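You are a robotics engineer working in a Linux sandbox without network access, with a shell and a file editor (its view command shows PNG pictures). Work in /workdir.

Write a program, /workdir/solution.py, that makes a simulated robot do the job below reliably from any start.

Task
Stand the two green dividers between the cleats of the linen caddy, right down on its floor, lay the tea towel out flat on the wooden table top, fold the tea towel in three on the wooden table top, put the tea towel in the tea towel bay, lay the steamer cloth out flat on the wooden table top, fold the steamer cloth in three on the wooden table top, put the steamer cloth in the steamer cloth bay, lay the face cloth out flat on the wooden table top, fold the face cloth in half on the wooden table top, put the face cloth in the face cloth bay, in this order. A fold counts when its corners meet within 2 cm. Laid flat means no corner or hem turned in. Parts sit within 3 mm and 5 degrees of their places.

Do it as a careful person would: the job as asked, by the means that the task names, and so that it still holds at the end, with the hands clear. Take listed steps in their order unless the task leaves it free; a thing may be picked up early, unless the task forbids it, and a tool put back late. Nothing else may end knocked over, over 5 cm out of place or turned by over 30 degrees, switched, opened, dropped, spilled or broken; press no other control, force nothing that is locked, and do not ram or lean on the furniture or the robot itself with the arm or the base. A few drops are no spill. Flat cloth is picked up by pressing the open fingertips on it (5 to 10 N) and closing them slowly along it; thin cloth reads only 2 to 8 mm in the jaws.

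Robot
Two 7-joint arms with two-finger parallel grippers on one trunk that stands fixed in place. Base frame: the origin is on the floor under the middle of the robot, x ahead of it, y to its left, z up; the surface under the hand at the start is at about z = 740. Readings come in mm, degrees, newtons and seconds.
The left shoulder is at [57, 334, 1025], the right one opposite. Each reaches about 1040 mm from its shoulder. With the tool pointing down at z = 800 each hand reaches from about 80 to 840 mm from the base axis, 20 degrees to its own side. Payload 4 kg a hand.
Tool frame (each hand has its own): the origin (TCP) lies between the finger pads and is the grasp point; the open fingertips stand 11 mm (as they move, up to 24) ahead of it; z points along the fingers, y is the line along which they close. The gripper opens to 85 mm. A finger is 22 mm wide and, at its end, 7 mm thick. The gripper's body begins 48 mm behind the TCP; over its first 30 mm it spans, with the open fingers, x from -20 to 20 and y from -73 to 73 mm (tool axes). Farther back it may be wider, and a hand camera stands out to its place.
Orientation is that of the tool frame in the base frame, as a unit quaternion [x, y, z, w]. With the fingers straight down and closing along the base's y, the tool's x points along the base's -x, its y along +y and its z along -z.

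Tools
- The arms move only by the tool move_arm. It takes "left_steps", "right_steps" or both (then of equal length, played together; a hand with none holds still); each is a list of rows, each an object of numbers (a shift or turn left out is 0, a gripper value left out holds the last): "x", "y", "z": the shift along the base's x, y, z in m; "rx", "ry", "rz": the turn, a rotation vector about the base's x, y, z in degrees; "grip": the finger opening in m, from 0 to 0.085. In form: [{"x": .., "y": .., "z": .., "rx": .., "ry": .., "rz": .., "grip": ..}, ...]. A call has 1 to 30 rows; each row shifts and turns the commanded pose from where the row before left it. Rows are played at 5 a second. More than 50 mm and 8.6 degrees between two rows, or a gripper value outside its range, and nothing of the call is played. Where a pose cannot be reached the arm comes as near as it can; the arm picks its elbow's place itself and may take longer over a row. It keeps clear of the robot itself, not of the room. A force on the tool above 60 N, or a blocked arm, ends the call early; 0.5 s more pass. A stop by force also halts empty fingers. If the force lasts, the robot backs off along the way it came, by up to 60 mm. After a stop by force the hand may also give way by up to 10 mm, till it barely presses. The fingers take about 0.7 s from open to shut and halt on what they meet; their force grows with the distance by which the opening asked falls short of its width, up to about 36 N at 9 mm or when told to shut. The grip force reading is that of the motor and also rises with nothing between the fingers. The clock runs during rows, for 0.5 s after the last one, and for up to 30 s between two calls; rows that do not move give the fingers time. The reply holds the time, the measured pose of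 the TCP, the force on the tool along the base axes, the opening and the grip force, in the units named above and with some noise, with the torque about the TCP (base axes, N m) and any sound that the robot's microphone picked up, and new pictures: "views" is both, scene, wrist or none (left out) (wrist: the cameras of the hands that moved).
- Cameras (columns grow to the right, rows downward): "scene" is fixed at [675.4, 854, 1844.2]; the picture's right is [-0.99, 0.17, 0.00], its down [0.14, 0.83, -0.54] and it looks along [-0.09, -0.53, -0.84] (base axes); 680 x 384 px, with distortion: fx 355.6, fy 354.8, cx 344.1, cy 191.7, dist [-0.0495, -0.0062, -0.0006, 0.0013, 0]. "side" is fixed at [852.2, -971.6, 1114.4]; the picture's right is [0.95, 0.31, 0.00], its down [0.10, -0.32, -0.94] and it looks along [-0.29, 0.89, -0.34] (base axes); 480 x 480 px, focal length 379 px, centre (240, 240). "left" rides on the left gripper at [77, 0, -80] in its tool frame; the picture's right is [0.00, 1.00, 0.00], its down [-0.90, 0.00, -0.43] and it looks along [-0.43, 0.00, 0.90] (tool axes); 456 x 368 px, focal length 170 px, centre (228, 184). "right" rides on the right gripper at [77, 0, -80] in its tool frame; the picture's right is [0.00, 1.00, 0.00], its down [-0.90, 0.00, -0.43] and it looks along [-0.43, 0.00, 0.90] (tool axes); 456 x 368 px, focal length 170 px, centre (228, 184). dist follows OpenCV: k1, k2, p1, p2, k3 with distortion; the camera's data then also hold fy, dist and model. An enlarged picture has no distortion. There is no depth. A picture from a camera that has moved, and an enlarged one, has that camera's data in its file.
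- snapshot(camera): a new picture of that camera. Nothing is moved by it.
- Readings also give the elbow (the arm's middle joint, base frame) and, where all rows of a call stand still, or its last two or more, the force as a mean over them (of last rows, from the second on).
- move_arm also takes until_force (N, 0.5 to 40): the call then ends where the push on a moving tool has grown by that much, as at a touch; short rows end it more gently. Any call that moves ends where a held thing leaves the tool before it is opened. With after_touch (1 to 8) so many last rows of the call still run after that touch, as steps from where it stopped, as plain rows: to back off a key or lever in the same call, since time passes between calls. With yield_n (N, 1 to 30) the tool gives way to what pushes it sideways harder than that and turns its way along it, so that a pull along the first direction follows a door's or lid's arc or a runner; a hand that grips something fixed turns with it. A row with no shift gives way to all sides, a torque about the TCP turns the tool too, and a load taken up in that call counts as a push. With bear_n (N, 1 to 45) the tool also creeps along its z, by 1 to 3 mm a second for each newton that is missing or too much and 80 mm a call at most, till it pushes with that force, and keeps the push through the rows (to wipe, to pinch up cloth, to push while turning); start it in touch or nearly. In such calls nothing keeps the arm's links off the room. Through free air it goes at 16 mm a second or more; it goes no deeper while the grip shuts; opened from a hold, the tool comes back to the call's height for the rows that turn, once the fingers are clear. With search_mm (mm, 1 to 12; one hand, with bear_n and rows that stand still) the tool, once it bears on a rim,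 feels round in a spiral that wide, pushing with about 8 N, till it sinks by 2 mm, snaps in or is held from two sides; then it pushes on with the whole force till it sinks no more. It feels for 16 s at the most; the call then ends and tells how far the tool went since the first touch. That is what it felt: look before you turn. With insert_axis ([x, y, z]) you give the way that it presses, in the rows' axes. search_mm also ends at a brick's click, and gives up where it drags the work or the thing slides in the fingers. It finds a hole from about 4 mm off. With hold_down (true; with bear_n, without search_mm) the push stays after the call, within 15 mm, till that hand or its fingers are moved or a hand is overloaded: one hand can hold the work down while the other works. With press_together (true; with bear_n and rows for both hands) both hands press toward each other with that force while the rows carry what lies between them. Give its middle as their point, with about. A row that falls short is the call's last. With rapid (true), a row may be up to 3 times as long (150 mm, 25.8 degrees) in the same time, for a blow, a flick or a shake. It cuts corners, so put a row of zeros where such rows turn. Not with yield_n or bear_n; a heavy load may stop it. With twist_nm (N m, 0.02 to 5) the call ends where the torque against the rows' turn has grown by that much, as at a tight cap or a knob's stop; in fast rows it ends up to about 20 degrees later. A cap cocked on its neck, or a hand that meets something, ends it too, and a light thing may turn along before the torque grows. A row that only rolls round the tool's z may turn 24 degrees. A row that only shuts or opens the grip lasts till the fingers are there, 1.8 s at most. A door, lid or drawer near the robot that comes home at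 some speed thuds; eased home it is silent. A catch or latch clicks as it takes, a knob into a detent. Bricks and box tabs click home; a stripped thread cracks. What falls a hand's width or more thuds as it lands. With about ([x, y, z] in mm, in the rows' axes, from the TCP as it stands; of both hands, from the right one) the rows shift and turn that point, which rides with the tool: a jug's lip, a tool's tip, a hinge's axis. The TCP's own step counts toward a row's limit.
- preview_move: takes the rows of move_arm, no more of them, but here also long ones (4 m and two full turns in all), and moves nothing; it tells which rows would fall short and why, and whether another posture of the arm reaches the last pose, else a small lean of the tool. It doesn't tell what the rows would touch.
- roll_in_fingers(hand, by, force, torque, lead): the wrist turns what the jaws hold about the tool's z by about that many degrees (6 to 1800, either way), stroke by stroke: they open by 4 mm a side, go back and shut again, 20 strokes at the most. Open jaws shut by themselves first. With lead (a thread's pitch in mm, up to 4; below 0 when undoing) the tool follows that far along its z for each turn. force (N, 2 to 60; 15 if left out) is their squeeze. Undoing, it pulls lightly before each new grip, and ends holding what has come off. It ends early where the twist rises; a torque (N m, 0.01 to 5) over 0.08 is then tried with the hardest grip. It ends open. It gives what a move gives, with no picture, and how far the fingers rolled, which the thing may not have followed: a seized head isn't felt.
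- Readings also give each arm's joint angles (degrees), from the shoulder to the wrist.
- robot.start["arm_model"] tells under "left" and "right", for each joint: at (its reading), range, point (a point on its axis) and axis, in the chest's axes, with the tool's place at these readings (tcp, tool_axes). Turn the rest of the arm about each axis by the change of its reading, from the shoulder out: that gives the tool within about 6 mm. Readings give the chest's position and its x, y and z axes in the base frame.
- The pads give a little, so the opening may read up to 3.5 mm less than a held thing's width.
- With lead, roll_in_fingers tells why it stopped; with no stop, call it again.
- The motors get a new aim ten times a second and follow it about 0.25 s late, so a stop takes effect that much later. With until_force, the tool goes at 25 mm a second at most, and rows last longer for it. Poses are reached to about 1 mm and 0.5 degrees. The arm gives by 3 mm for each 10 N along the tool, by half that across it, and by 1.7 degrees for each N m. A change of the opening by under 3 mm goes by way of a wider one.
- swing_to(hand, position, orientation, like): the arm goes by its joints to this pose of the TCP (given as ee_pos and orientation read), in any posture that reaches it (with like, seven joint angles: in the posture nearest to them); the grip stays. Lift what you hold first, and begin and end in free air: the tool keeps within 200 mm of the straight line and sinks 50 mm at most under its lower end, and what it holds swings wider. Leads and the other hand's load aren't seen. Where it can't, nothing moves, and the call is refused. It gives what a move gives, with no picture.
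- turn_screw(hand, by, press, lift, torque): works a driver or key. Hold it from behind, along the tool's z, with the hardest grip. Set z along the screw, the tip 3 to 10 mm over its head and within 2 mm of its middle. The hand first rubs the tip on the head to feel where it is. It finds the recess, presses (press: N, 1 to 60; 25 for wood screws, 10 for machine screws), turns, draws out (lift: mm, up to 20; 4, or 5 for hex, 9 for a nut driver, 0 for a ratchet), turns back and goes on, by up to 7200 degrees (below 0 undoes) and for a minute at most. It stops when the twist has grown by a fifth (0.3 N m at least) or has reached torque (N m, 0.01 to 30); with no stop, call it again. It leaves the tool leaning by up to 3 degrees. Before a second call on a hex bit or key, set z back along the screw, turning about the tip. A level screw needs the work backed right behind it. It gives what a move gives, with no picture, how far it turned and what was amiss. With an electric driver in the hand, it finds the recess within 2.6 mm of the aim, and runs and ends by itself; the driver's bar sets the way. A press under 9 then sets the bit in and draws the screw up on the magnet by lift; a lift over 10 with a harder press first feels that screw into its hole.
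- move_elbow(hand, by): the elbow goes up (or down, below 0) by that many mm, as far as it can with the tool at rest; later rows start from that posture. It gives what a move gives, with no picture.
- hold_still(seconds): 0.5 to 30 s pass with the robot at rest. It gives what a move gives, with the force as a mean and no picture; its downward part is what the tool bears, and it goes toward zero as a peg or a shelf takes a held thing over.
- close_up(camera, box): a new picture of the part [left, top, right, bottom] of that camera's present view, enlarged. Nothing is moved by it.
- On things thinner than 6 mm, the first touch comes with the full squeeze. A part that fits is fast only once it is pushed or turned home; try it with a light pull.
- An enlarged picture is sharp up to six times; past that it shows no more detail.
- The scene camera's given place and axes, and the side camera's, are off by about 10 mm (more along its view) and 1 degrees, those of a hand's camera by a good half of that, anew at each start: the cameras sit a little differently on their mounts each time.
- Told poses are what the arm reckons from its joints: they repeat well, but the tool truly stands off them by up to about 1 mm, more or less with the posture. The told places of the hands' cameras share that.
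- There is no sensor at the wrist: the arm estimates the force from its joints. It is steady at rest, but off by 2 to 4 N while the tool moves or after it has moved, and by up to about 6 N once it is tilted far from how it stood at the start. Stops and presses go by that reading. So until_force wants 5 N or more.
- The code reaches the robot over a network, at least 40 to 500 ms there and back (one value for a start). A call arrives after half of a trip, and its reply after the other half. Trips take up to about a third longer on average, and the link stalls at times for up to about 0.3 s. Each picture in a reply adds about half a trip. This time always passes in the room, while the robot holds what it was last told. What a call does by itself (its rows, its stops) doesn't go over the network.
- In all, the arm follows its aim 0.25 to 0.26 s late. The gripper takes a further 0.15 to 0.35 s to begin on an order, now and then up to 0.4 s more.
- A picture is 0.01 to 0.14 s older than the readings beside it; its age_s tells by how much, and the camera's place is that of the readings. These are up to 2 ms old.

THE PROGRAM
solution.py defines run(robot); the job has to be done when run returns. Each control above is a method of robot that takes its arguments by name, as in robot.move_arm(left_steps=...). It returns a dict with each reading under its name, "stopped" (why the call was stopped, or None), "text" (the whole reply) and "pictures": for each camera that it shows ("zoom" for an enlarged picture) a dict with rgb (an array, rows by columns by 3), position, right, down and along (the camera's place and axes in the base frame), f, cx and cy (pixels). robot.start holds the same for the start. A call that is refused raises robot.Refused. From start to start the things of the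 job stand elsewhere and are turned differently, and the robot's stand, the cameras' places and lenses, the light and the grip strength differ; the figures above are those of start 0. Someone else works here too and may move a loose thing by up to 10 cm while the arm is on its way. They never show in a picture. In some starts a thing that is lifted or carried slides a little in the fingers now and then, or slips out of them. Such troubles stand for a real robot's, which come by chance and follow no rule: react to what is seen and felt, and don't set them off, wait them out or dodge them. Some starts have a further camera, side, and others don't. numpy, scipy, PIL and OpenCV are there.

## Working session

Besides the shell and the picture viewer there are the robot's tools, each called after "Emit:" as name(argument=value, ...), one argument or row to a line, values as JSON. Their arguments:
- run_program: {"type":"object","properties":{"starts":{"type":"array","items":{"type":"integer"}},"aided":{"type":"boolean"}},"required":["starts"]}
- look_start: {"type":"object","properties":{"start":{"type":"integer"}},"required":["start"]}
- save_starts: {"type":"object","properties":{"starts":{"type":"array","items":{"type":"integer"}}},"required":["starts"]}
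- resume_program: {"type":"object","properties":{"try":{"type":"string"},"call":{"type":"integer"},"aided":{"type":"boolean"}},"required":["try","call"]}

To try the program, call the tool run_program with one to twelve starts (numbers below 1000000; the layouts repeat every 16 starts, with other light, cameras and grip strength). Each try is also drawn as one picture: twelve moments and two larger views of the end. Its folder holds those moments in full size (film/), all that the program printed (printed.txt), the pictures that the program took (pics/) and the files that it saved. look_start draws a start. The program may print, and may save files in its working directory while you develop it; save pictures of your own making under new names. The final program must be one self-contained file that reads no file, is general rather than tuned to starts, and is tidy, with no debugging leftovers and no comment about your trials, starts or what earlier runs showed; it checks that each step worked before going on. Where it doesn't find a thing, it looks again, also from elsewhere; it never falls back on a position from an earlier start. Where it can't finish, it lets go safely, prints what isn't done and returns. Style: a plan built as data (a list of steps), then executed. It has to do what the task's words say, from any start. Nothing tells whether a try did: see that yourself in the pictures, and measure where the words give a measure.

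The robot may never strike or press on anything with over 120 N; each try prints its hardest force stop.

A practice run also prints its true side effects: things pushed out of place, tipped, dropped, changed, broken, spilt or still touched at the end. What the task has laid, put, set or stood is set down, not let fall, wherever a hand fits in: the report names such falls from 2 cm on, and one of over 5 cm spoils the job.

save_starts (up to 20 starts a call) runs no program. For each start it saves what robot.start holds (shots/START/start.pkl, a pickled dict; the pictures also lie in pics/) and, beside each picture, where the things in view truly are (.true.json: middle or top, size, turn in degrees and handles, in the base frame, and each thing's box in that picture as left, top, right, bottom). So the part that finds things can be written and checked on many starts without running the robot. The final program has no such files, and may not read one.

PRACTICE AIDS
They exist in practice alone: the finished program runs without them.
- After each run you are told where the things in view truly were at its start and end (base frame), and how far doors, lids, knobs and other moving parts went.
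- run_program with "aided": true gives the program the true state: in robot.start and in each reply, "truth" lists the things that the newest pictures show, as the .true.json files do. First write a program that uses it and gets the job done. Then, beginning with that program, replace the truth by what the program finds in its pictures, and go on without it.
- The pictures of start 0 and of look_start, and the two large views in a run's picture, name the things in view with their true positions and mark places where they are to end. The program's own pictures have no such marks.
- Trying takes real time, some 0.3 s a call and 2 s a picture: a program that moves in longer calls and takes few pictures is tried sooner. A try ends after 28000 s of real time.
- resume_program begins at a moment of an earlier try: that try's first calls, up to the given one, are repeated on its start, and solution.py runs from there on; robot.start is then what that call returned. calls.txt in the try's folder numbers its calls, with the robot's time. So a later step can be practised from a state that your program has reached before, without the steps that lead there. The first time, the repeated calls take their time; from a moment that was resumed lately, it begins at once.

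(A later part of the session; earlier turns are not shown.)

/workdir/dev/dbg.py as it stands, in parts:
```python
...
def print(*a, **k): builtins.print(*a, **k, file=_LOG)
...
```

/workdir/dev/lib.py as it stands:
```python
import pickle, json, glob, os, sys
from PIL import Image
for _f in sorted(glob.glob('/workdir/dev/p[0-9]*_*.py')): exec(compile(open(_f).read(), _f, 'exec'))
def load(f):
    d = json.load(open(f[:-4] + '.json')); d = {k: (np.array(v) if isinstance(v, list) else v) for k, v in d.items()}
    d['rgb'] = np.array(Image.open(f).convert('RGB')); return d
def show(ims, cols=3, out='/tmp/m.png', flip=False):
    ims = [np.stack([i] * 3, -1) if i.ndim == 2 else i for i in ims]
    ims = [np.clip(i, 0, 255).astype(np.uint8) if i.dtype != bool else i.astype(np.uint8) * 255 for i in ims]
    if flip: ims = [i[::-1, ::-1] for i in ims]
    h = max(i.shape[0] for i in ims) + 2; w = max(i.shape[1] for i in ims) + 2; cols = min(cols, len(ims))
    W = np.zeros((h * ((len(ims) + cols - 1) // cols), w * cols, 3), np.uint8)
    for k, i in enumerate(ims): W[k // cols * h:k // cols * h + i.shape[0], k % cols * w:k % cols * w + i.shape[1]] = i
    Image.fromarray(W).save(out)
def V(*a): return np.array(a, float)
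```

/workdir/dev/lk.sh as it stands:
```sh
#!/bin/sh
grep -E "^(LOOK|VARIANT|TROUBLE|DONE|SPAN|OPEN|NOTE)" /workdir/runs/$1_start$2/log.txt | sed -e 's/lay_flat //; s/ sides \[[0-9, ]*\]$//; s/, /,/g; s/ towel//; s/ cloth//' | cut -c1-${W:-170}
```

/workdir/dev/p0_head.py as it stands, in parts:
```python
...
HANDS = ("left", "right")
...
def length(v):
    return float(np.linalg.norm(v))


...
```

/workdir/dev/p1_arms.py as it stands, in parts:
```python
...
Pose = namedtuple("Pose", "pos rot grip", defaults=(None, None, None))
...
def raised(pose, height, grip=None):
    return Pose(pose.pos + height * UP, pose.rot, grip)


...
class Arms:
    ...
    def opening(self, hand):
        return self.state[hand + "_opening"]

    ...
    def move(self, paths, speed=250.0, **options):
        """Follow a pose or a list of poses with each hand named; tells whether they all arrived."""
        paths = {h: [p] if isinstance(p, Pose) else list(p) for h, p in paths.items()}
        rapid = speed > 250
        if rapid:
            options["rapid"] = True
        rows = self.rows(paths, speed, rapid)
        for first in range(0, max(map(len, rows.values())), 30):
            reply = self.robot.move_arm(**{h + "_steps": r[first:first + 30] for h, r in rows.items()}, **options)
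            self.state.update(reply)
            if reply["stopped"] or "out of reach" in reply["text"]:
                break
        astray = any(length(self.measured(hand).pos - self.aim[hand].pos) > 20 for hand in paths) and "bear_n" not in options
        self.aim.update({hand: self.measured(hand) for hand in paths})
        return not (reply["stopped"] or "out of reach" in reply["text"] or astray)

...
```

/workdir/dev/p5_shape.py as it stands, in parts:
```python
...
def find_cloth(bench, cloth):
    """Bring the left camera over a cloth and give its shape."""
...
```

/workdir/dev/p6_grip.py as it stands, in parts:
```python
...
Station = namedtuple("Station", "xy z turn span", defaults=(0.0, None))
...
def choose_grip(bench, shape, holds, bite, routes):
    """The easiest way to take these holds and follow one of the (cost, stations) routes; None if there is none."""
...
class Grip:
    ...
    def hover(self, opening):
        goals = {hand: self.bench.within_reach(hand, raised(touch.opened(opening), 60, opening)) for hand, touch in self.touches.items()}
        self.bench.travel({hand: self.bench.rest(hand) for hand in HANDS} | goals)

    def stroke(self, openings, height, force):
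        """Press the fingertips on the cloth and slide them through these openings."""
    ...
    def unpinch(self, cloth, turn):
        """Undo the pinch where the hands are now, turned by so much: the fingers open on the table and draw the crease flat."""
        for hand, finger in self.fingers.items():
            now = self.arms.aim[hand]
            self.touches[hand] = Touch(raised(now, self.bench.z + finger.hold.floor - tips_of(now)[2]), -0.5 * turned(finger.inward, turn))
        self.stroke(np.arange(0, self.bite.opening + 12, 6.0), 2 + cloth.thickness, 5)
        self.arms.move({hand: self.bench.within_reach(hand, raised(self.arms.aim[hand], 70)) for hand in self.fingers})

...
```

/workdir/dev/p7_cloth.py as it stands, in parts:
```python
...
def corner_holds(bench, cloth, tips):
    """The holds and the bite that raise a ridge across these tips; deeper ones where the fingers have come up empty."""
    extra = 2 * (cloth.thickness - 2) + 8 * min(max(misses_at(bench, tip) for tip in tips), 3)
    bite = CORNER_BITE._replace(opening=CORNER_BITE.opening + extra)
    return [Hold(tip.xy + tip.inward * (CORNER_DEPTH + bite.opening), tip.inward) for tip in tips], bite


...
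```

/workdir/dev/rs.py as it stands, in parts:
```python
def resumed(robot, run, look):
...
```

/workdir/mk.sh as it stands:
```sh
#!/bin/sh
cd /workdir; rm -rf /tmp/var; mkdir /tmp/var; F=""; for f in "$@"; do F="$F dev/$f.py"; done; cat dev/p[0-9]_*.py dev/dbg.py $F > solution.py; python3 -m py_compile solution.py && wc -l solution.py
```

View /tmp/m.png

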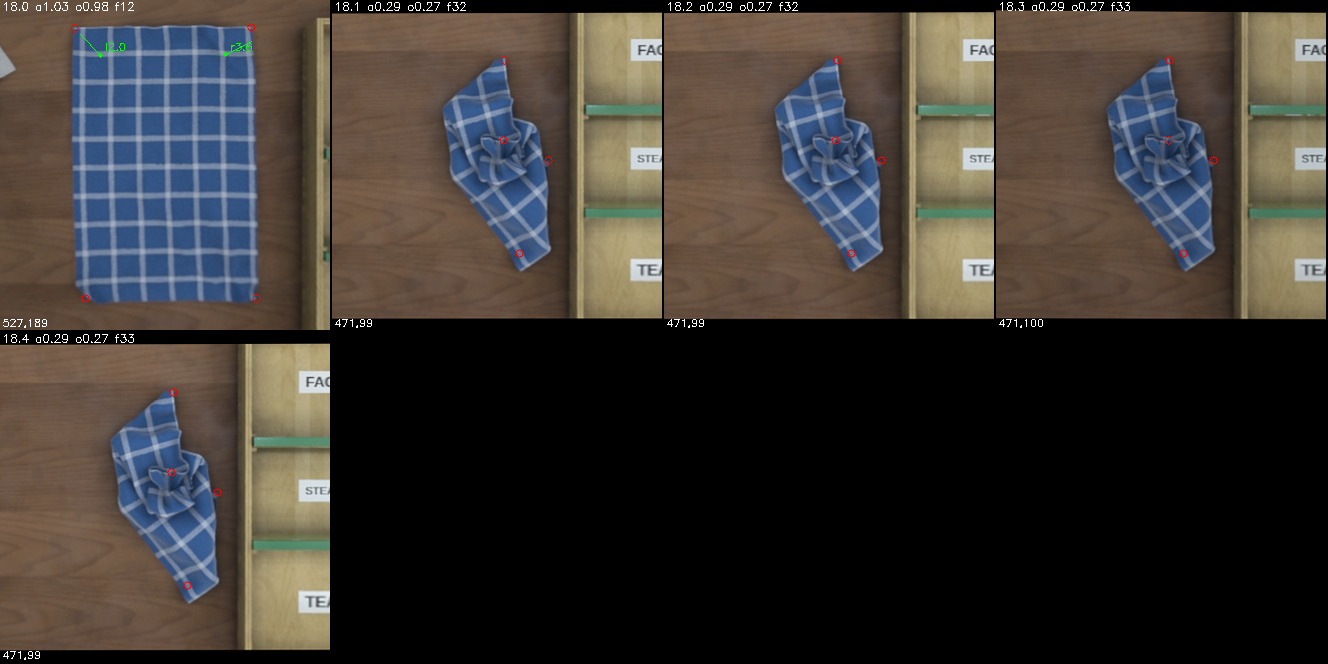

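```bash
cd /workdir && sed -n '/STROKE take/,/TROUBLE/p' runs/026_start18/log.txt | sed -e 's/real=[0-9]* //; s/move_arm//; s/ j\[[^]]*\]//g' | cut -c1-190; echo; grep -h -B2 "held thing left" runs/023_start*/log.txt runs/018_start*/log.txt | grep -v STOP | sed -e 's/real=[0-9]* //; s/move_arm//; s/ j\[[^]]*\]//g; s/F\[[^]]*\]//g' | cut -c1-130
```

```text
STROKE take [('right', [681.0, 105.0], 28, 8), ('left', [681.0, 280.0], -46, 0)] turn 0 end [689. 193.] cost 51
  #7 t=274.7  3  L [695.4, 294.2, 767.1] F[-0.5, 0.1, -0.1] o41.2/0 | R [688.0, 86.6, 768.8] F[0.8, 0.2, -1.4] o40.9/0
  #8 t=276.3  5 {'bear_n': 9.0} L [696.2, 294.2, 763.5] F[-2.1, 1.0, 9.4] o41.6/0 | R [690.1, 87.8, 764.0] F[-3.0, -0.8, 8.3] o41.2/2
  #9 t=279.4  10 {'bear_n': 9.0} L [682.9, 280.3, 765.3] F[0.3, 1.8, 10.0] o2.0/5 | R [683.5, 104.5, 766.3] F[0.8, -2.9, 10.8] o3.6/9
OPEN hang_by_hem [3.6, 2.0] 
  #10 t=280.2  1  L [679.9, 279.8, 769.6] F[-0.5, 0.1, 0.5] o1.7/5 | R [680.2, 104.6, 768.1] F[0.7, -0.3, -1.4] o3.3/7
  #11 t=283.7  14  L [315.0, 280.1, 1121.7] F[1.1, 1.5, 0.0] o1.7/5 | R [314.6, 105.8, 1122.5] F[0.2, -0.1, -1.4] o3.3/6
  #12 t=285.2  25 {'until_force': 6} L [314.9, 289.5, 1121.8] F[0.8, 1.8, 0.3] o0.3/0 | R [314.7, 95.8, 1122.2] F[0.9, 0.0, -0.3] o3.3/7
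     STOP stopped in row 5 (left hand): the held thing left the tool; the commanded pose is now the measured one
SPAN 174 189
  #13 t=289.1  16  L [689.0, 288.0, 772.0] F[-0.6, -0.1, -0.8] o0.3/0 | R [684.1, 97.4, 774.1] F[-0.6, 0.3, -1.3] o3.3/7
  #14 t=291.8  7  L [485.8, 286.9, 913.9] F[-1.3, 0.9, -0.1] o0.3/0 | R [485.6, 97.7, 913.0] F[-0.6, 2.8, -0.6] o3.3/7
  #15 t=293.4  4  L [484.7, 287.2, 775.5] F[-0.5, 0.8, 0.1] o0.3/0 | R [484.3, 97.7, 776.1] F[0.3, 1.0, 1.8] o3.3/7
  #16 t=295.8  5  L [485.0, 287.2, 846.2] F[1.1, 1.3, -1.5] o22.4/0 | R [484.2, 98.1, 847.1] F[-0.6, 1.3, -0.6] o22.1/0
TROUBLE the cloth could not be carried: it slipped or was out of reach

  #330 t=571.4  1  L [777.2, 94.2, 768.2]  o6.9/7 | R [594.9, 15.9, 771.0]  o0.9/26
  #331 t=575.5  16  L [325.1, 198.0, 1132.4]  o6.3/6 | R [323.4, -2.2, 1132.2]  o0.0/21
--
  #248 t=475.7  13  L [314.1, 337.3, 1131.2]  o0.9/13 | R [315.2, 151.2, 1131.5]  o2.4/4
  #249 t=477.8  27 {'until_force': 6} L [314.4, 354.5, 1132.0]  o0.0/4 | R [314.8, 134.2, 1131.5]  o2.4/4
--
  #109 t=191.5  1  L [633.9, 409.5, 772.8]  o1.7/9
  #110 t=195.4  20  L [428.5, 267.6, 1186.9]  o0.0/0
--
  #421 t=760.6  15  L [322.0, 183.8, 1123.9]  o1.9/10 | R [322.9, 16.9, 1122.8]  o2.5/33
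  #422 t=762.0  30 {'until_force': 6} L [322.5, 191.5, 1124.7]  o0.0/0 | R [322.6, 9.6, 1122.5]  o2.5/33
--
  #306 t=523.5  18  L [321.5, 146.5, 1085.2]  o0.4/26
  #307 t=525.3  5  L [463.2, 146.8, 1084.6]  o0.0/19
--
  #380 t=718.0  15  L [323.7, 195.0, 1133.7]  o2.0/4 | R [322.7, -6.4, 1132.1]  o2.3/5
  #381 t=719.9  25 {'until_force': 6} L [322.7, 210.5, 1133.5]  o0.9/0 | R [322.6, -20.8, 1132.0]  o2.3/5
--
  #54 t=103.5  2  R [585.0, -50.1, 788.6]  o12.0/32
  #55 t=105.6  14  R [562.6, -108.4, 850.3]  o0.0/26
--
  #174 t=352.0  1  L [525.9, 100.0, 772.6]  o1.2/32 | R [698.6, 9.8, 770.3]  o6.9/26
  #175 t=355.9  13  L [765.8, 198.0, 1135.4]  o0.0/25 | R [762.4, -5.5, 1134.3]  o2.8/14
--
  #271 t=552.5  5 {'bear_n': 7.0} L [734.8, 218.3, 764.8]  o38.4/1 | R [719.0, -2.1, 765.7]  o38.0/2
  #272 t=556.6  9 {'bear_n': 7.0} L [736.7, 214.7, 767.7]  o8.1/0 | R [719.0, -0.5, 767.6]  o7.1/1
--
  #303 t=623.1  1  R [405.2, 104.2, 772.6]  o0.7/32
  #304 t=626.0  23  R [394.0, 102.4, 1103.5]  o0.0/26
--
  #322 t=543.2  1  L [577.9, -3.3, 772.7]  o0.9/32 | R [385.6, -8.6, 771.7]  o2.0/31
  #323 t=545.1  15  L [551.4, 41.9, 1005.2]  o0.0/26 | R [376.1, -29.9, 1004.9]  o2.0/31
--
  #383 t=650.5  1  L [467.5, 156.3, 775.9]  o1.2/32 | R [781.7, 76.6, 767.3]  o2.9/4
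  #384 t=653.3  16  L [404.8, 235.3, 1101.4]  o0.0/26 | R [589.3, -22.7, 1105.0]  o2.9/3
--
  #515 t=881.3  12  L [315.1, 260.8, 1132.6]  o2.3/32 | R [315.5, -70.1, 1132.6]  o1.2/2
  #516 t=882.7  4 {'until_force': 6} L [315.8, 269.4, 1132.6]  o2.3/32 | R [314.6, -78.8, 1132.5]  o0.3/0
--
OPEN [6.0, 2.0]
  #183 t=324.7  1  L [527.7, 406.9, 773.6]  o1.6/28 | R [324.4, 391.6, 770.1]  o2.0/22
--
SPAN 202 242
  #228 t=417.4  12  L [358.1, 220.8, 766.1]  o1.6/31 | R [359.0, -26.5, 765.6]  o0.0/17
```

```bash
cd /workdir && cat > /tmp/g.py <<'E'
import re, glob, collections
import numpy as np
for b in ('017','018','023','024','025'):
    rows=[]; takes=[]
    for f in sorted(glob.glob('/workdir/runs/%s_start*/log.txt'%b)):
        L=open(f).read().split('\n')
        for i,l in enumerate(L):
            if "{'until_force': 6}" in l and ' | ' in l:
                prev=re.findall(r'o([\d.]+)/(\d+)',L[i-1]); now=re.findall(r'o([\d.]+)/(\d+)',l)
                if len(prev)!=2: continue
                out='slip' if 'held thing' in L[i+1] else 'force' if 'STOP' in L[i+1] else 'end'
                if out=='slip': k=0 if 'left hand' in L[i+1] else 1; rows.append((out,prev[k]))
                else: rows+= [(out,p) for p in prev]
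            if l.startswith('OPEN'):
                takes+=[(float(o),int(g)) for o,g in re.findall(r'o([\d.]+)/(\d+)',L[i+1])]
    if takes:
        t=np.array(takes); t=t[t[:,0]>0.5]
        print(b,len(t),'force hist',np.histogram(t[:,1],[0,3,6,10,15,20,25,30,40])[0])
    for o in ('slip','force','end'):
        print('  ',o,sorted(int(p[1]) for k,p in rows if k==o))
E
python3 /tmp/g.py; grep -B1 -A6 "^OPEN" runs/023_start16/log.txt | grep "#" | sed -e 's/real=[0-9]* //; s/move_arm//; s/ j\[[^]]*\]//g; s/F\[[^]]*\]//g; s/\[[^]]*\]//g' | cut -c1-100 | head -40
```

```text
017 65 force hist [16  1  2  2  4  4  2 11]
   slip []
   force [30, 40, 40, 41, 41, 41, 41, 41, 41, 41, 41, 41, 41, 41, 41, 42, 44, 45, 45, 45]
   end [19, 36]
018 416 force hist [114   4  17  18  42  54  57  98]
   slip []
   force [5, 6, 6, 6, 7, 7, 8, 8, 8, 8, 9, 9, 9, 10, 10, 11, 11, 11, 11, 12, 12, 12, 12, 13, 14, 14, 14, 14, 14, 14, 15, 15, 15, 16, 16, 16, 16, 16, 16, 16, 16, 17, 17, 17, 17, 17, 17, 17, 17, 17, 18, 18, 18, 18, 18, 18, 18, 18, 19, 19, 19, 19, 19, 19, 19, 19, 20, 20, 20, 20, 20, 20, 20, 20, 21, 21, 21, 21, 21, 21, 22, 22, 22, 22, 22, 22, 22, 22, 22, 22, 22, 22, 22, 23, 23, 23, 23, 23, 23, 23, 23, 23, 23, 24, 24, 24, 24, 24, 24, 24, 25, 25, 25, 26, 26, 26, 26, 26, 26, 26, 26, 26, 26, 26, 27, 27, 27, 27, 27, 27, 27, 27, 27, 27, 27, 28, 28, 28, 28, 28, 28, 28, 28, 28, 28, 28, 29, 29, 29, 29, 30, 30, 30, 31, 31, 31, 31, 31, 31, 31, 31, 31, 31, 32, 32, 32, 32, 32, 32, 32, 32, 32, 32, 32, 32, 32, 32, 33, 34, 34, 34, 35, 35, 35, 35, 36, 36, 36, 37, 37, 37, 37, 37, 37, 37, 38, 38, 38, 38, 38, 38, 38, 38, 38, 38, 38, 38, 38, 38, 38, 38, 38, 38, 38, 38, 38, 38, 38, 38, 38, 39, 39, 40, 40, 40, 41, 41, 42, 43, 43, 43, 43, 43, 43]
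   end [5, 21, 26, 29, 30, 31, 35, 36, 38, 40]
023 332 force hist [ 19  20  23  24  19  35  77 115]
   slip [2, 4, 10, 13]
   force [4, 4, 5, 5, 6, 6, 7, 8, 10, 10, 11, 11, 11, 12, 13, 14, 14, 15, 17, 17, 18, 18, 19, 19, 19, 20, 20, 20, 21, 21, 22, 22, 22, 23, 24, 25, 26, 26, 26, 26, 26, 26, 26, 26, 26, 26, 27, 27, 27, 27, 28, 28, 28, 28, 28, 29, 29, 29, 29, 29, 30, 30, 30, 30, 30, 31, 31, 31, 31, 32, 32, 32, 32, 32, 32, 32, 32, 32, 32, 32, 32, 32, 33, 33, 33, 33, 33, 33, 33, 33, 35, 36, 36, 36, 37, 37, 38, 38, 38, 38, 38, 38, 38, 38, 38, 38, 38, 39, 39, 39, 39, 39, 39, 39]
   end [6, 7, 8, 8, 10, 12, 15, 18, 19, 20, 24, 25, 26, 26, 26, 27, 27, 27, 29, 30, 30, 31, 31, 32, 32, 32, 34, 36, 36, 38]
024 4 force hist [0 1 1 0 0 0 0 2]
   slip []
   force []
   end []
025 29 force hist [4 1 4 7 6 0 1 6]
   slip []
   force []
   end []
  #74 t=123.8  11 {'bear_n': 7.0} L   o8.7/26
  #75 t=124.6  1  L   o8.7/26
  #76 t=129.3  20  L   o6.0/20
  #77 t=132.9  15  L   o6.0/21
  #78 t=133.8  1  L   o6.0/21
  #79 t=135.4  5 {'bear_n': 5} L   o6.0/21
  #91 t=155.5  9 {'bear_n': 7.0} L   o2.7/18
  #92 t=156.3  1  L   o2.7/19
  #93 t=159.9  14  L   o2.7/18
  #94 t=164.3  19  L   o2.7/19
  #95 t=165.2  1  L   o2.7/19
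  #96 t=166.8  5 {'bear_n': 5} L   o2.7/18
  #106 t=184.8  10 {'bear_n': 9.0} R   o3.6/26
  #107 t=185.8  1  R   o3.6/25
  #108 t=189.8  17  R   o3.3/26
  #109 t=194.1  18  R   o3.3/26
  #110 t=194.9  1  R   o3.3/26
  #111 t=196.6  5 {'bear_n': 5} R   o3.3/26
  #122 t=212.2  8 {'bear_n': 9.0} L   o0.0/21 | R   o4.8/3
  #123 t=213.6  1  L   o0.0/21 | R   o2.7/26
  #124 t=214.5  1  L   o0.0/21 | R   o2.7/26
  #125 t=216.2  5 {'bear_n': 5} L   o0.0/21 | R   o2.7/26
  #126 t=218.0  6 {'bear_n': 5} L   o36.0/0 | R   o36.9/1
  #127 t=219.1  2  L   o36.0/0 | R   o36.3/0
  #138 t=234.6  11 {'bear_n': 7.0} L   o2.1/26 | R   o7.2/6
  #139 t=236.9  1  L   o2.1/26 | R   o3.6/26
  #140 t=240.8  15  L   o2.1/26 | R   o3.6/26
  #141 t=245.0  25 {'until_force': 6} L   o2.1/26 | R   o3.6/26
  #142 t=249.2  17  L   o2.1/26 | R   o3.6/26
  #157 t=277.3  9 {'bear_n': 7.0} L   o3.6/26 | R   o3.6/9
  #158 t=278.1  1  L   o2.7/26 | R   o3.6/9
  #159 t=281.2  12  L   o2.7/26 | R   o3.3/8
  #160 t=283.0  6 {'until_force': 6} L   o2.7/26 | R   o3.3/8
  #161 t=287.9  17  L   o2.7/26 | R   o3.3/8
  #176 t=311.9  10 {'bear_n': 9.0} L   o2.4/19 | R   o8.1/6
  #177 t=313.4  1  L   o2.4/18 | R   o2.7/26
  #178 t=316.6  12  L   o2.4/18 | R   o2.7/26
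  #179 t=318.2  8 {'until_force': 6} L   o2.4/19 | R   o2.7/26
  #180 t=322.2  17  L   o2.4/19 | R   o2.7/26
  #191 t=339.6  10 {'bear_n': 6} L   o64.5/2
```

```bash
cd /workdir && cat > dev/x9.py <<'E'
@guarded
def run(robot):
    b, cloth = resumed(robot, '018/18', 5)
    arms = b.arms
    s = find_cloth(b, cloth)
    def note(t): print('NOTE', t, [(arms.opening(h), arms.state[h + '_finger_force']) for h in HANDS])
    for rep, (k0, way) in enumerate([(0, 'a'), (2, 'b'), (0, 'c'), (2, 'd'), (0, 'e'), (2, 'c'), (0, 'b'), (2, 'e')]):
        f = np.roll(s.frame, -int(np.argmax((s.frame + np.roll(s.frame, -1, 0))[:, 0])) - k0, 0)
        tips = [min(s.tips, key=lambda t: length(t.xy - c)) for c in f[:2]]
        holds, bite = corner_holds(b, cloth, tips)
        g = choose_grip(b, s, holds, bite, [(0, [Station((holds[0].xy + holds[1].xy) / 2, 50)])])
        if not g: print('NOTE no grip'); continue
        g.hover(bite.opening)
        seq = dict(a=[*np.arange(41, 3.9, -5.0), 0., 0., 0.], b=[*np.arange(41, 15, -5.0), 0., 0., 0., 0.], c=[*np.arange(41, 3.9, -5.0), 0., 0., 0.],
                   d=[*np.arange(41, 3.9, -5.0), 0., 0., 0.], e=[*np.arange(41, 10, -5.0), 11., 11.])[way]
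        g.stroke(seq, 5, bite.force); note('%s closed' % way)
        if way == 'a':
            arms.move({h: Pose(grip=0.0) for h in HANDS}); note('again')
            arms.move({h: Pose(grip=0.5) for h in HANDS}); note('0.5')
            arms.move({h: Pose(grip=0.0) for h in HANDS}); note('0')
        if way == 'c':
            arms.move({h: [Pose(grip=10.0), Pose(grip=0.0)] for h in HANDS}); note('reshut')
        if way == 'd':
            arms.move({h: [Pose(grip=5.0), Pose(grip=0.0)] for h in HANDS}); note('reshut5')
        if way == 'e':
            arms.move({h: raised(arms.aim[h], 1.5) for h in HANDS}); arms.move({h: Pose(grip=0.0) for h in HANDS}); note('shut')
        arms.move({h: raised(arms.aim[h], 15) for h in HANDS}); note('lifted')
        g.unpinch(cloth, 0.0)
        if rep % 2: s = find_cloth(b, cloth)
E
./mk.sh r2 rs x9
```

```text
1618 solution.py
```

Emit:
resume_program(
  try="018_start18",
  call=143,
  aided=true,
)

```text
start 18: the program ran to its end; ended at 464 s after 97 calls; force stops 0; side effects: none; picture: runs/027_start18/film.png
truly, at the start (base frame, mm): caddy divider middle [420.0, 173.0, 761.0], turned 34.0 degrees; caddy divider middle [408.0, 49.0, 761.0], turned 4.0 degrees; tea towel middle [320.0, 447.0, 756.0], its own corners [[240.0, 563.0, 764.0], [222.0, 504.0, 741.0], [462.0, 391.0, 741.0], [444.0, 418.0, 741.0]], 27% lying open; wooden table top top [551.0, 250.0, 740.0], turned -90.0 degrees; tea towel bay top [334.0, -160.0, 746.0], turned -90.0 degrees; steamer cloth middle [622.0, 489.0, 755.0], its own corners [[607.0, 542.0, 741.0], [587.0, 440.0, 748.0], [626.0, 411.0, 748.0], [686.0, 595.0, 741.0]], 32% lying open; steamer cloth bay top [488.0, -160.0, 746.0], turned -90.0 degrees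; face cloth middle [654.0, 217.0, 760.0], its own corners [[580.0, 281.0, 743.0], [602.0, 180.0, 743.0], [777.0, 137.0, 743.0], [698.0, 306.0, 744.0]], 34% lying open; face cloth bay top [638.0, -160.0, 746.0], turned -90.0 degrees; linen caddy middle [484.0, -160.0, 762.0], turned -90.0 degrees
truly, at the end (base frame, mm): caddy divider middle [546.0, -161.0, 767.0], turned 90.0 degrees; caddy divider middle [416.0, -160.0, 767.0], turned 90.0 degrees; tea towel middle [544.0, 191.0, 742.0], its own corners [[734.0, 324.0, 741.0], [736.0, 71.0, 742.0], [366.0, 62.0, 741.0], [350.0, 310.0, 744.0]], 99% lying open; wooden table top top [551.0, 250.0, 740.0], turned -90.0 degrees; tea towel bay top [327.0, -160.0, 746.0], turned -90.0 degrees; steamer cloth middle [627.0, 488.0, 754.0], its own corners [[607.0, 542.0, 741.0], [588.0, 440.0, 748.0], [661.0, 399.0, 741.0], [686.0, 596.0, 741.0]], 34% lying open; steamer cloth bay top [481.0, -160.0, 746.0], turned -90.0 degrees; face cloth middle [460.0, 742.0, 752.0], its own corners [[595.0, 700.0, 743.0], [421.0, 791.0, 743.0], [308.0, 766.0, 743.0], [451.0, 652.0, 744.0]], 42% lying open; face cloth bay top [631.0, -160.0, 746.0], turned -90.0 degrees; linen caddy middle [477.0, -160.0, 762.0], turned -90.0 degrees; orange t-shirt middle [355.0, -544.0, 777.0], its own corners (two of the hem, then the upper outer ends) [[285.0, -546.0, 747.0], [346.0, -547.0, 746.0], [385.0, -641.0, 746.0], [298.0, -466.0, 751.0]], the middle of its top edge [440.0, -543.0, 748.0], 19% lying open; washing basket middle [453.0, -555.0, 777.0], turned -90.0 degrees; orange t-shirt middle [557.0, -563.0, 778.0], its own corners (two of the hem, then the upper outer ends) [[541.0, -606.0, 746.0], [544.0, -540.0, 746.0], [540.0, -473.0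, 746.0], [596.0, -621.0, 746.0]], the middle of its top edge [561.0, -526.0, 793.0], 18% lying open
```

```bash
cd /workdir && dev/lk.sh 027 18 | grep -v OPEN | cut -c1-100
```

```text
LOOK 0  tea area 1.03 sides [387. 255. 384. 254.] fault 13 [[718,316,744],[719,69,741],[341,63,742],
NOTE a closed [(0.0,1.5),(2.3,37.9)]
NOTE again [(0.0,2.2),(2.3,37.7)]
NOTE 0.5 [(0.0,1.9),(2.3,37.9)]
NOTE 0 [(0.0,2.1),(2.3,37.9)]
NOTE lifted [(0.0,0.0),(2.3,37.8)]
NOTE b closed [(2.6,37.7),(1.7,37.8)]
NOTE lifted [(2.6,37.6),(1.7,37.5)]
LOOK 1  tea area 1.04 sides [388. 254. 386. 258.] fault 10 [[726,322,741],[726,68,741],[341,59,741],
NOTE c closed [(0.0,30.5),(2.3,37.3)]
NOTE reshut [(0.0,0.4),(2.6,7.1)]
NOTE lifted [(0.0,0.1),(2.6,7.1)]
NOTE d closed [(3.3,15.0),(1.7,38.1)]
NOTE reshut5 [(2.6,38.3),(1.7,37.8)]
NOTE lifted [(2.6,37.5),(1.7,37.9)]
LOOK 2  tea area 1.04 sides [386. 257. 386. 256.] fault 8 [[732,324,741],[731,70,742],[348,66,741],[
NOTE e closed [(9.6,0.1),(8.9,0.9)]
NOTE shut [(0.0,1.8),(2.3,18.7)]
NOTE lifted [(0.0,0.0),(2.3,19.6)]
NOTE c closed [(3.3,4.6),(1.7,38.0)]
NOTE reshut [(2.6,10.0),(2.0,10.9)]
NOTE lifted [(2.6,9.3),(2.0,10.1)]
LOOK 3  tea area 1.04 sides [386. 254. 385. 256.] fault 7 [[737,317,741],[732,64,741],[349,60,744],[
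NOTE b closed [(0.0,30.2),(2.3,37.8)]
NOTE lifted [(0.0,30.8),(2.3,37.8)]
NOTE e closed [(9.9,0.0),(10.9,12.0)]
NOTE shut [(2.3,8.9),(8.9,26.6)]
NOTE lifted [(2.3,8.6),(7.6,20.8)]
LOOK 4  tea area 1.05 sides [384. 256. 388. 259.] fault 9 [[734,324,741],[736,71,742],[366,62,741],[
```

```bash
cd /workdir && cat dev/x8.py; grep -E "STROKE take|bear_n.: 9" runs/027_start18/log.txt | sed -e 's/real=[0-9]* //; s/move_arm//; s/ j\[[^]]*\]//g; s/..bear_n.: 9.0.//' | cut -c1-170 | head -24;  S=330 H=230 python3 dev/looks.py 4 027/18:0-3
```

```text
has_moved = lambda *a: False
@guarded
def run(robot):
    B, cloth = resumed(robot, '018/18', 5)
    shape = find_cloth(B, cloth); Finger.fits = lambda s, sh: s.touch is not None
    out = []
    for skip, opening, tilt, force in [(12, 44, 0, 7), (12, 44, 0, 10), (12, 32, 0, 10), (12, 56, 0, 8), (12, 44, -1, 10), (12, 44, 1.5, 10), (12, 38, 0, 14)] * 2:
        B.robot.snapshot(camera='scene')
        T = np.array(B.robot.truth[cloth.name][0]['own_corners'])[:, :2]
        fingers = []
        for hand, k in (('left', 0), ('right', 2)):
            inward = unit(unit(T[k - 1] - T[k]) + unit(T[k + 1] - T[k]))
            hold = Hold(T[k] + inward * (skip + opening - 2), inward)
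            fingers.append(min(finger_options(B, shape, hand, hold, Bite(float(opening), tilt, 12, False, 0.5, force), hold.xy, [Station(hold.xy, 50)]), key=lambda o: o[0])[1])
        g = Grip(B, fingers, [Station(T[0], 50)], 0)
        g.hover(g.bite.opening)
        g.stroke([*np.arange(opening, 3.9, -5.0), 0.0, 0.0, 0.0], 5, force)
        B.arms.move({h: raised(B.arms.aim[h], 12, 0.0) for h in HANDS}, 60)
        say((skip, opening, tilt, force), [B.arms.opening(h) for h in HANDS])
        g.unpinch(cloth, 0.)
    find_cloth(B, cloth)
STROKE take [('right', [681.0, 105.0], 46, 12), ('left', [681.0, 280.0], -46, 0)] turn 0 end [681. 193.] cost 31
  #6 t=274.9  5  L [696.3, 294.3, 763.3] F[-2.3, 0.4, 9.6] o41.6/1 | R [695.7, 90.2, 765.3] F[-1.1, -1.2, 7.4] o41.2/1
  #7 t=277.6  10  L [683.6, 282.0, 765.2] F[2.0, 3.1, 7.9] o0.0/2 | R [684.5, 103.5, 766.9] F[2.0, -2.9, 9.2] o2.3/38
STROKE take [('left', [380.0, 267.0], 51, 0), ('right', [374.0, 100.0], 137, 0)] turn 0 end [377. 184.] cost 15
  #18 t=303.1  5  L [364.3, 279.5, 763.5] F[-1.3, -0.8, 10.1] o40.9/1 | R [360.3, 86.7, 763.5] F[-1.0, -1.0, 7.9] o41.6/1
  #19 t=306.0  9  L [379.7, 267.2, 765.3] F[-1.7, 0.8, 7.9] o2.6/38 | R [374.5, 102.6, 765.2] F[-1.6, -1.4, 8.0] o1.7/38
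STROKE take [('right', [687.0, 105.0], 47, 12), ('left', [689.0, 284.0], -45, 0)] turn 0 end [688. 194.] cost 31
  #30 t=324.4  5  L [703.9, 298.5, 763.5] F[-3.3, 0.0, 9.0] o41.6/1 | R [701.8, 88.2, 765.3] F[-3.6, -1.6, 8.4] o40.9/1
  #31 t=327.0  10  L [691.8, 285.0, 765.3] F[0.6, 2.6, 8.2] o0.0/30 | R [691.2, 101.6, 766.8] F[3.4, -3.3, 8.1] o2.3/37
STROKE take [('left', [384.0, 273.0], 52, 0), ('right', [376.0, 98.0], 134, 0)] turn 0 end [380. 185.] cost 14
  #40 t=349.1  5  L [368.6, 286.5, 763.4] F[-1.5, 1.4, 9.1] o41.6/1 | R [361.9, 84.3, 763.6] F[-0.2, -0.6, 9.3] o41.2/2
  #41 t=351.7  10  L [384.5, 274.1, 765.3] F[-2.1, 2.4, 8.6] o3.3/15 | R [376.7, 99.0, 765.2] F[-1.6, -0.1, 9.8] o1.7/38
STROKE take [('right', [692.0, 106.0], 46, 12), ('left', [695.0, 286.0], -45, 0)] turn 0 end [694. 196.] cost 31
  #53 t=372.8  5  L [710.5, 300.9, 763.5] F[-0.4, 0.3, 8.2] o41.2/1 | R [707.3, 91.4, 765.1] F[-2.3, -1.0, 6.3] o41.2/2
  #54 t=375.0  8  L [702.5, 291.5, 765.5] F[3.5, 0.9, 8.1] o9.6/0 | R [700.7, 100.8, 767.0] F[1.8, -2.8, 8.9] o8.9/1
STROKE take [('left', [389.0, 279.0], 53, 0), ('right', [384.0, 104.0], 136, 0)] turn 0 end [386. 191.] cost 14
  #64 t=395.0  5  L [374.3, 290.3, 763.5] F[0.0, 0.3, 9.9] o40.3/0 | R [369.3, 90.1, 763.5] F[-0.2, -1.9, 10.2] o41.6/2
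  #65 t=397.6  10  L [388.9, 278.7, 765.1] F[-1.8, 1.8, 10.2] o3.3/5 | R [383.5, 104.6, 765.3] F[-4.0, -2.1, 8.1] o1.7/38
STROKE take [('right', [694.0, 101.0], 46, 12), ('left', [700.0, 278.0], -44, 0)] turn 0 end [697. 190.] cost 31
  #77 t=427.2  5  L [715.1, 293.6, 763.5] F[-3.5, 1.8, 8.9] o41.6/2 | R [708.2, 85.5, 765.1] F[-3.6, -0.6, 7.4] o41.2/1
  #78 t=429.7  9  L [702.7, 280.0, 765.1] F[-0.1, 3.3, 9.8] o0.0/30 | R [696.8, 99.3, 767.0] F[3.7, -1.0, 8.1] o2.3/38
STROKE take [('left', [392.0, 275.0], 50, 0), ('right', [395.0, 81.0], 107, 0)] turn 0 end [394. 178.] cost 12
  #86 t=444.1  5  L [377.2, 288.0, 763.5] F[0.1, -0.1, 7.6] o41.2/1 | R [375.6, 75.5, 763.4] F[-0.4, -2.9, 8.7] o41.6/1
  #87 t=446.3  8  L [387.9, 279.3, 765.3] F[-1.8, 3.1, 11.1] o9.9/0 | R [388.8, 81.0, 765.6] F[-2.8, 0.4, 9.0] o10.9/12
```

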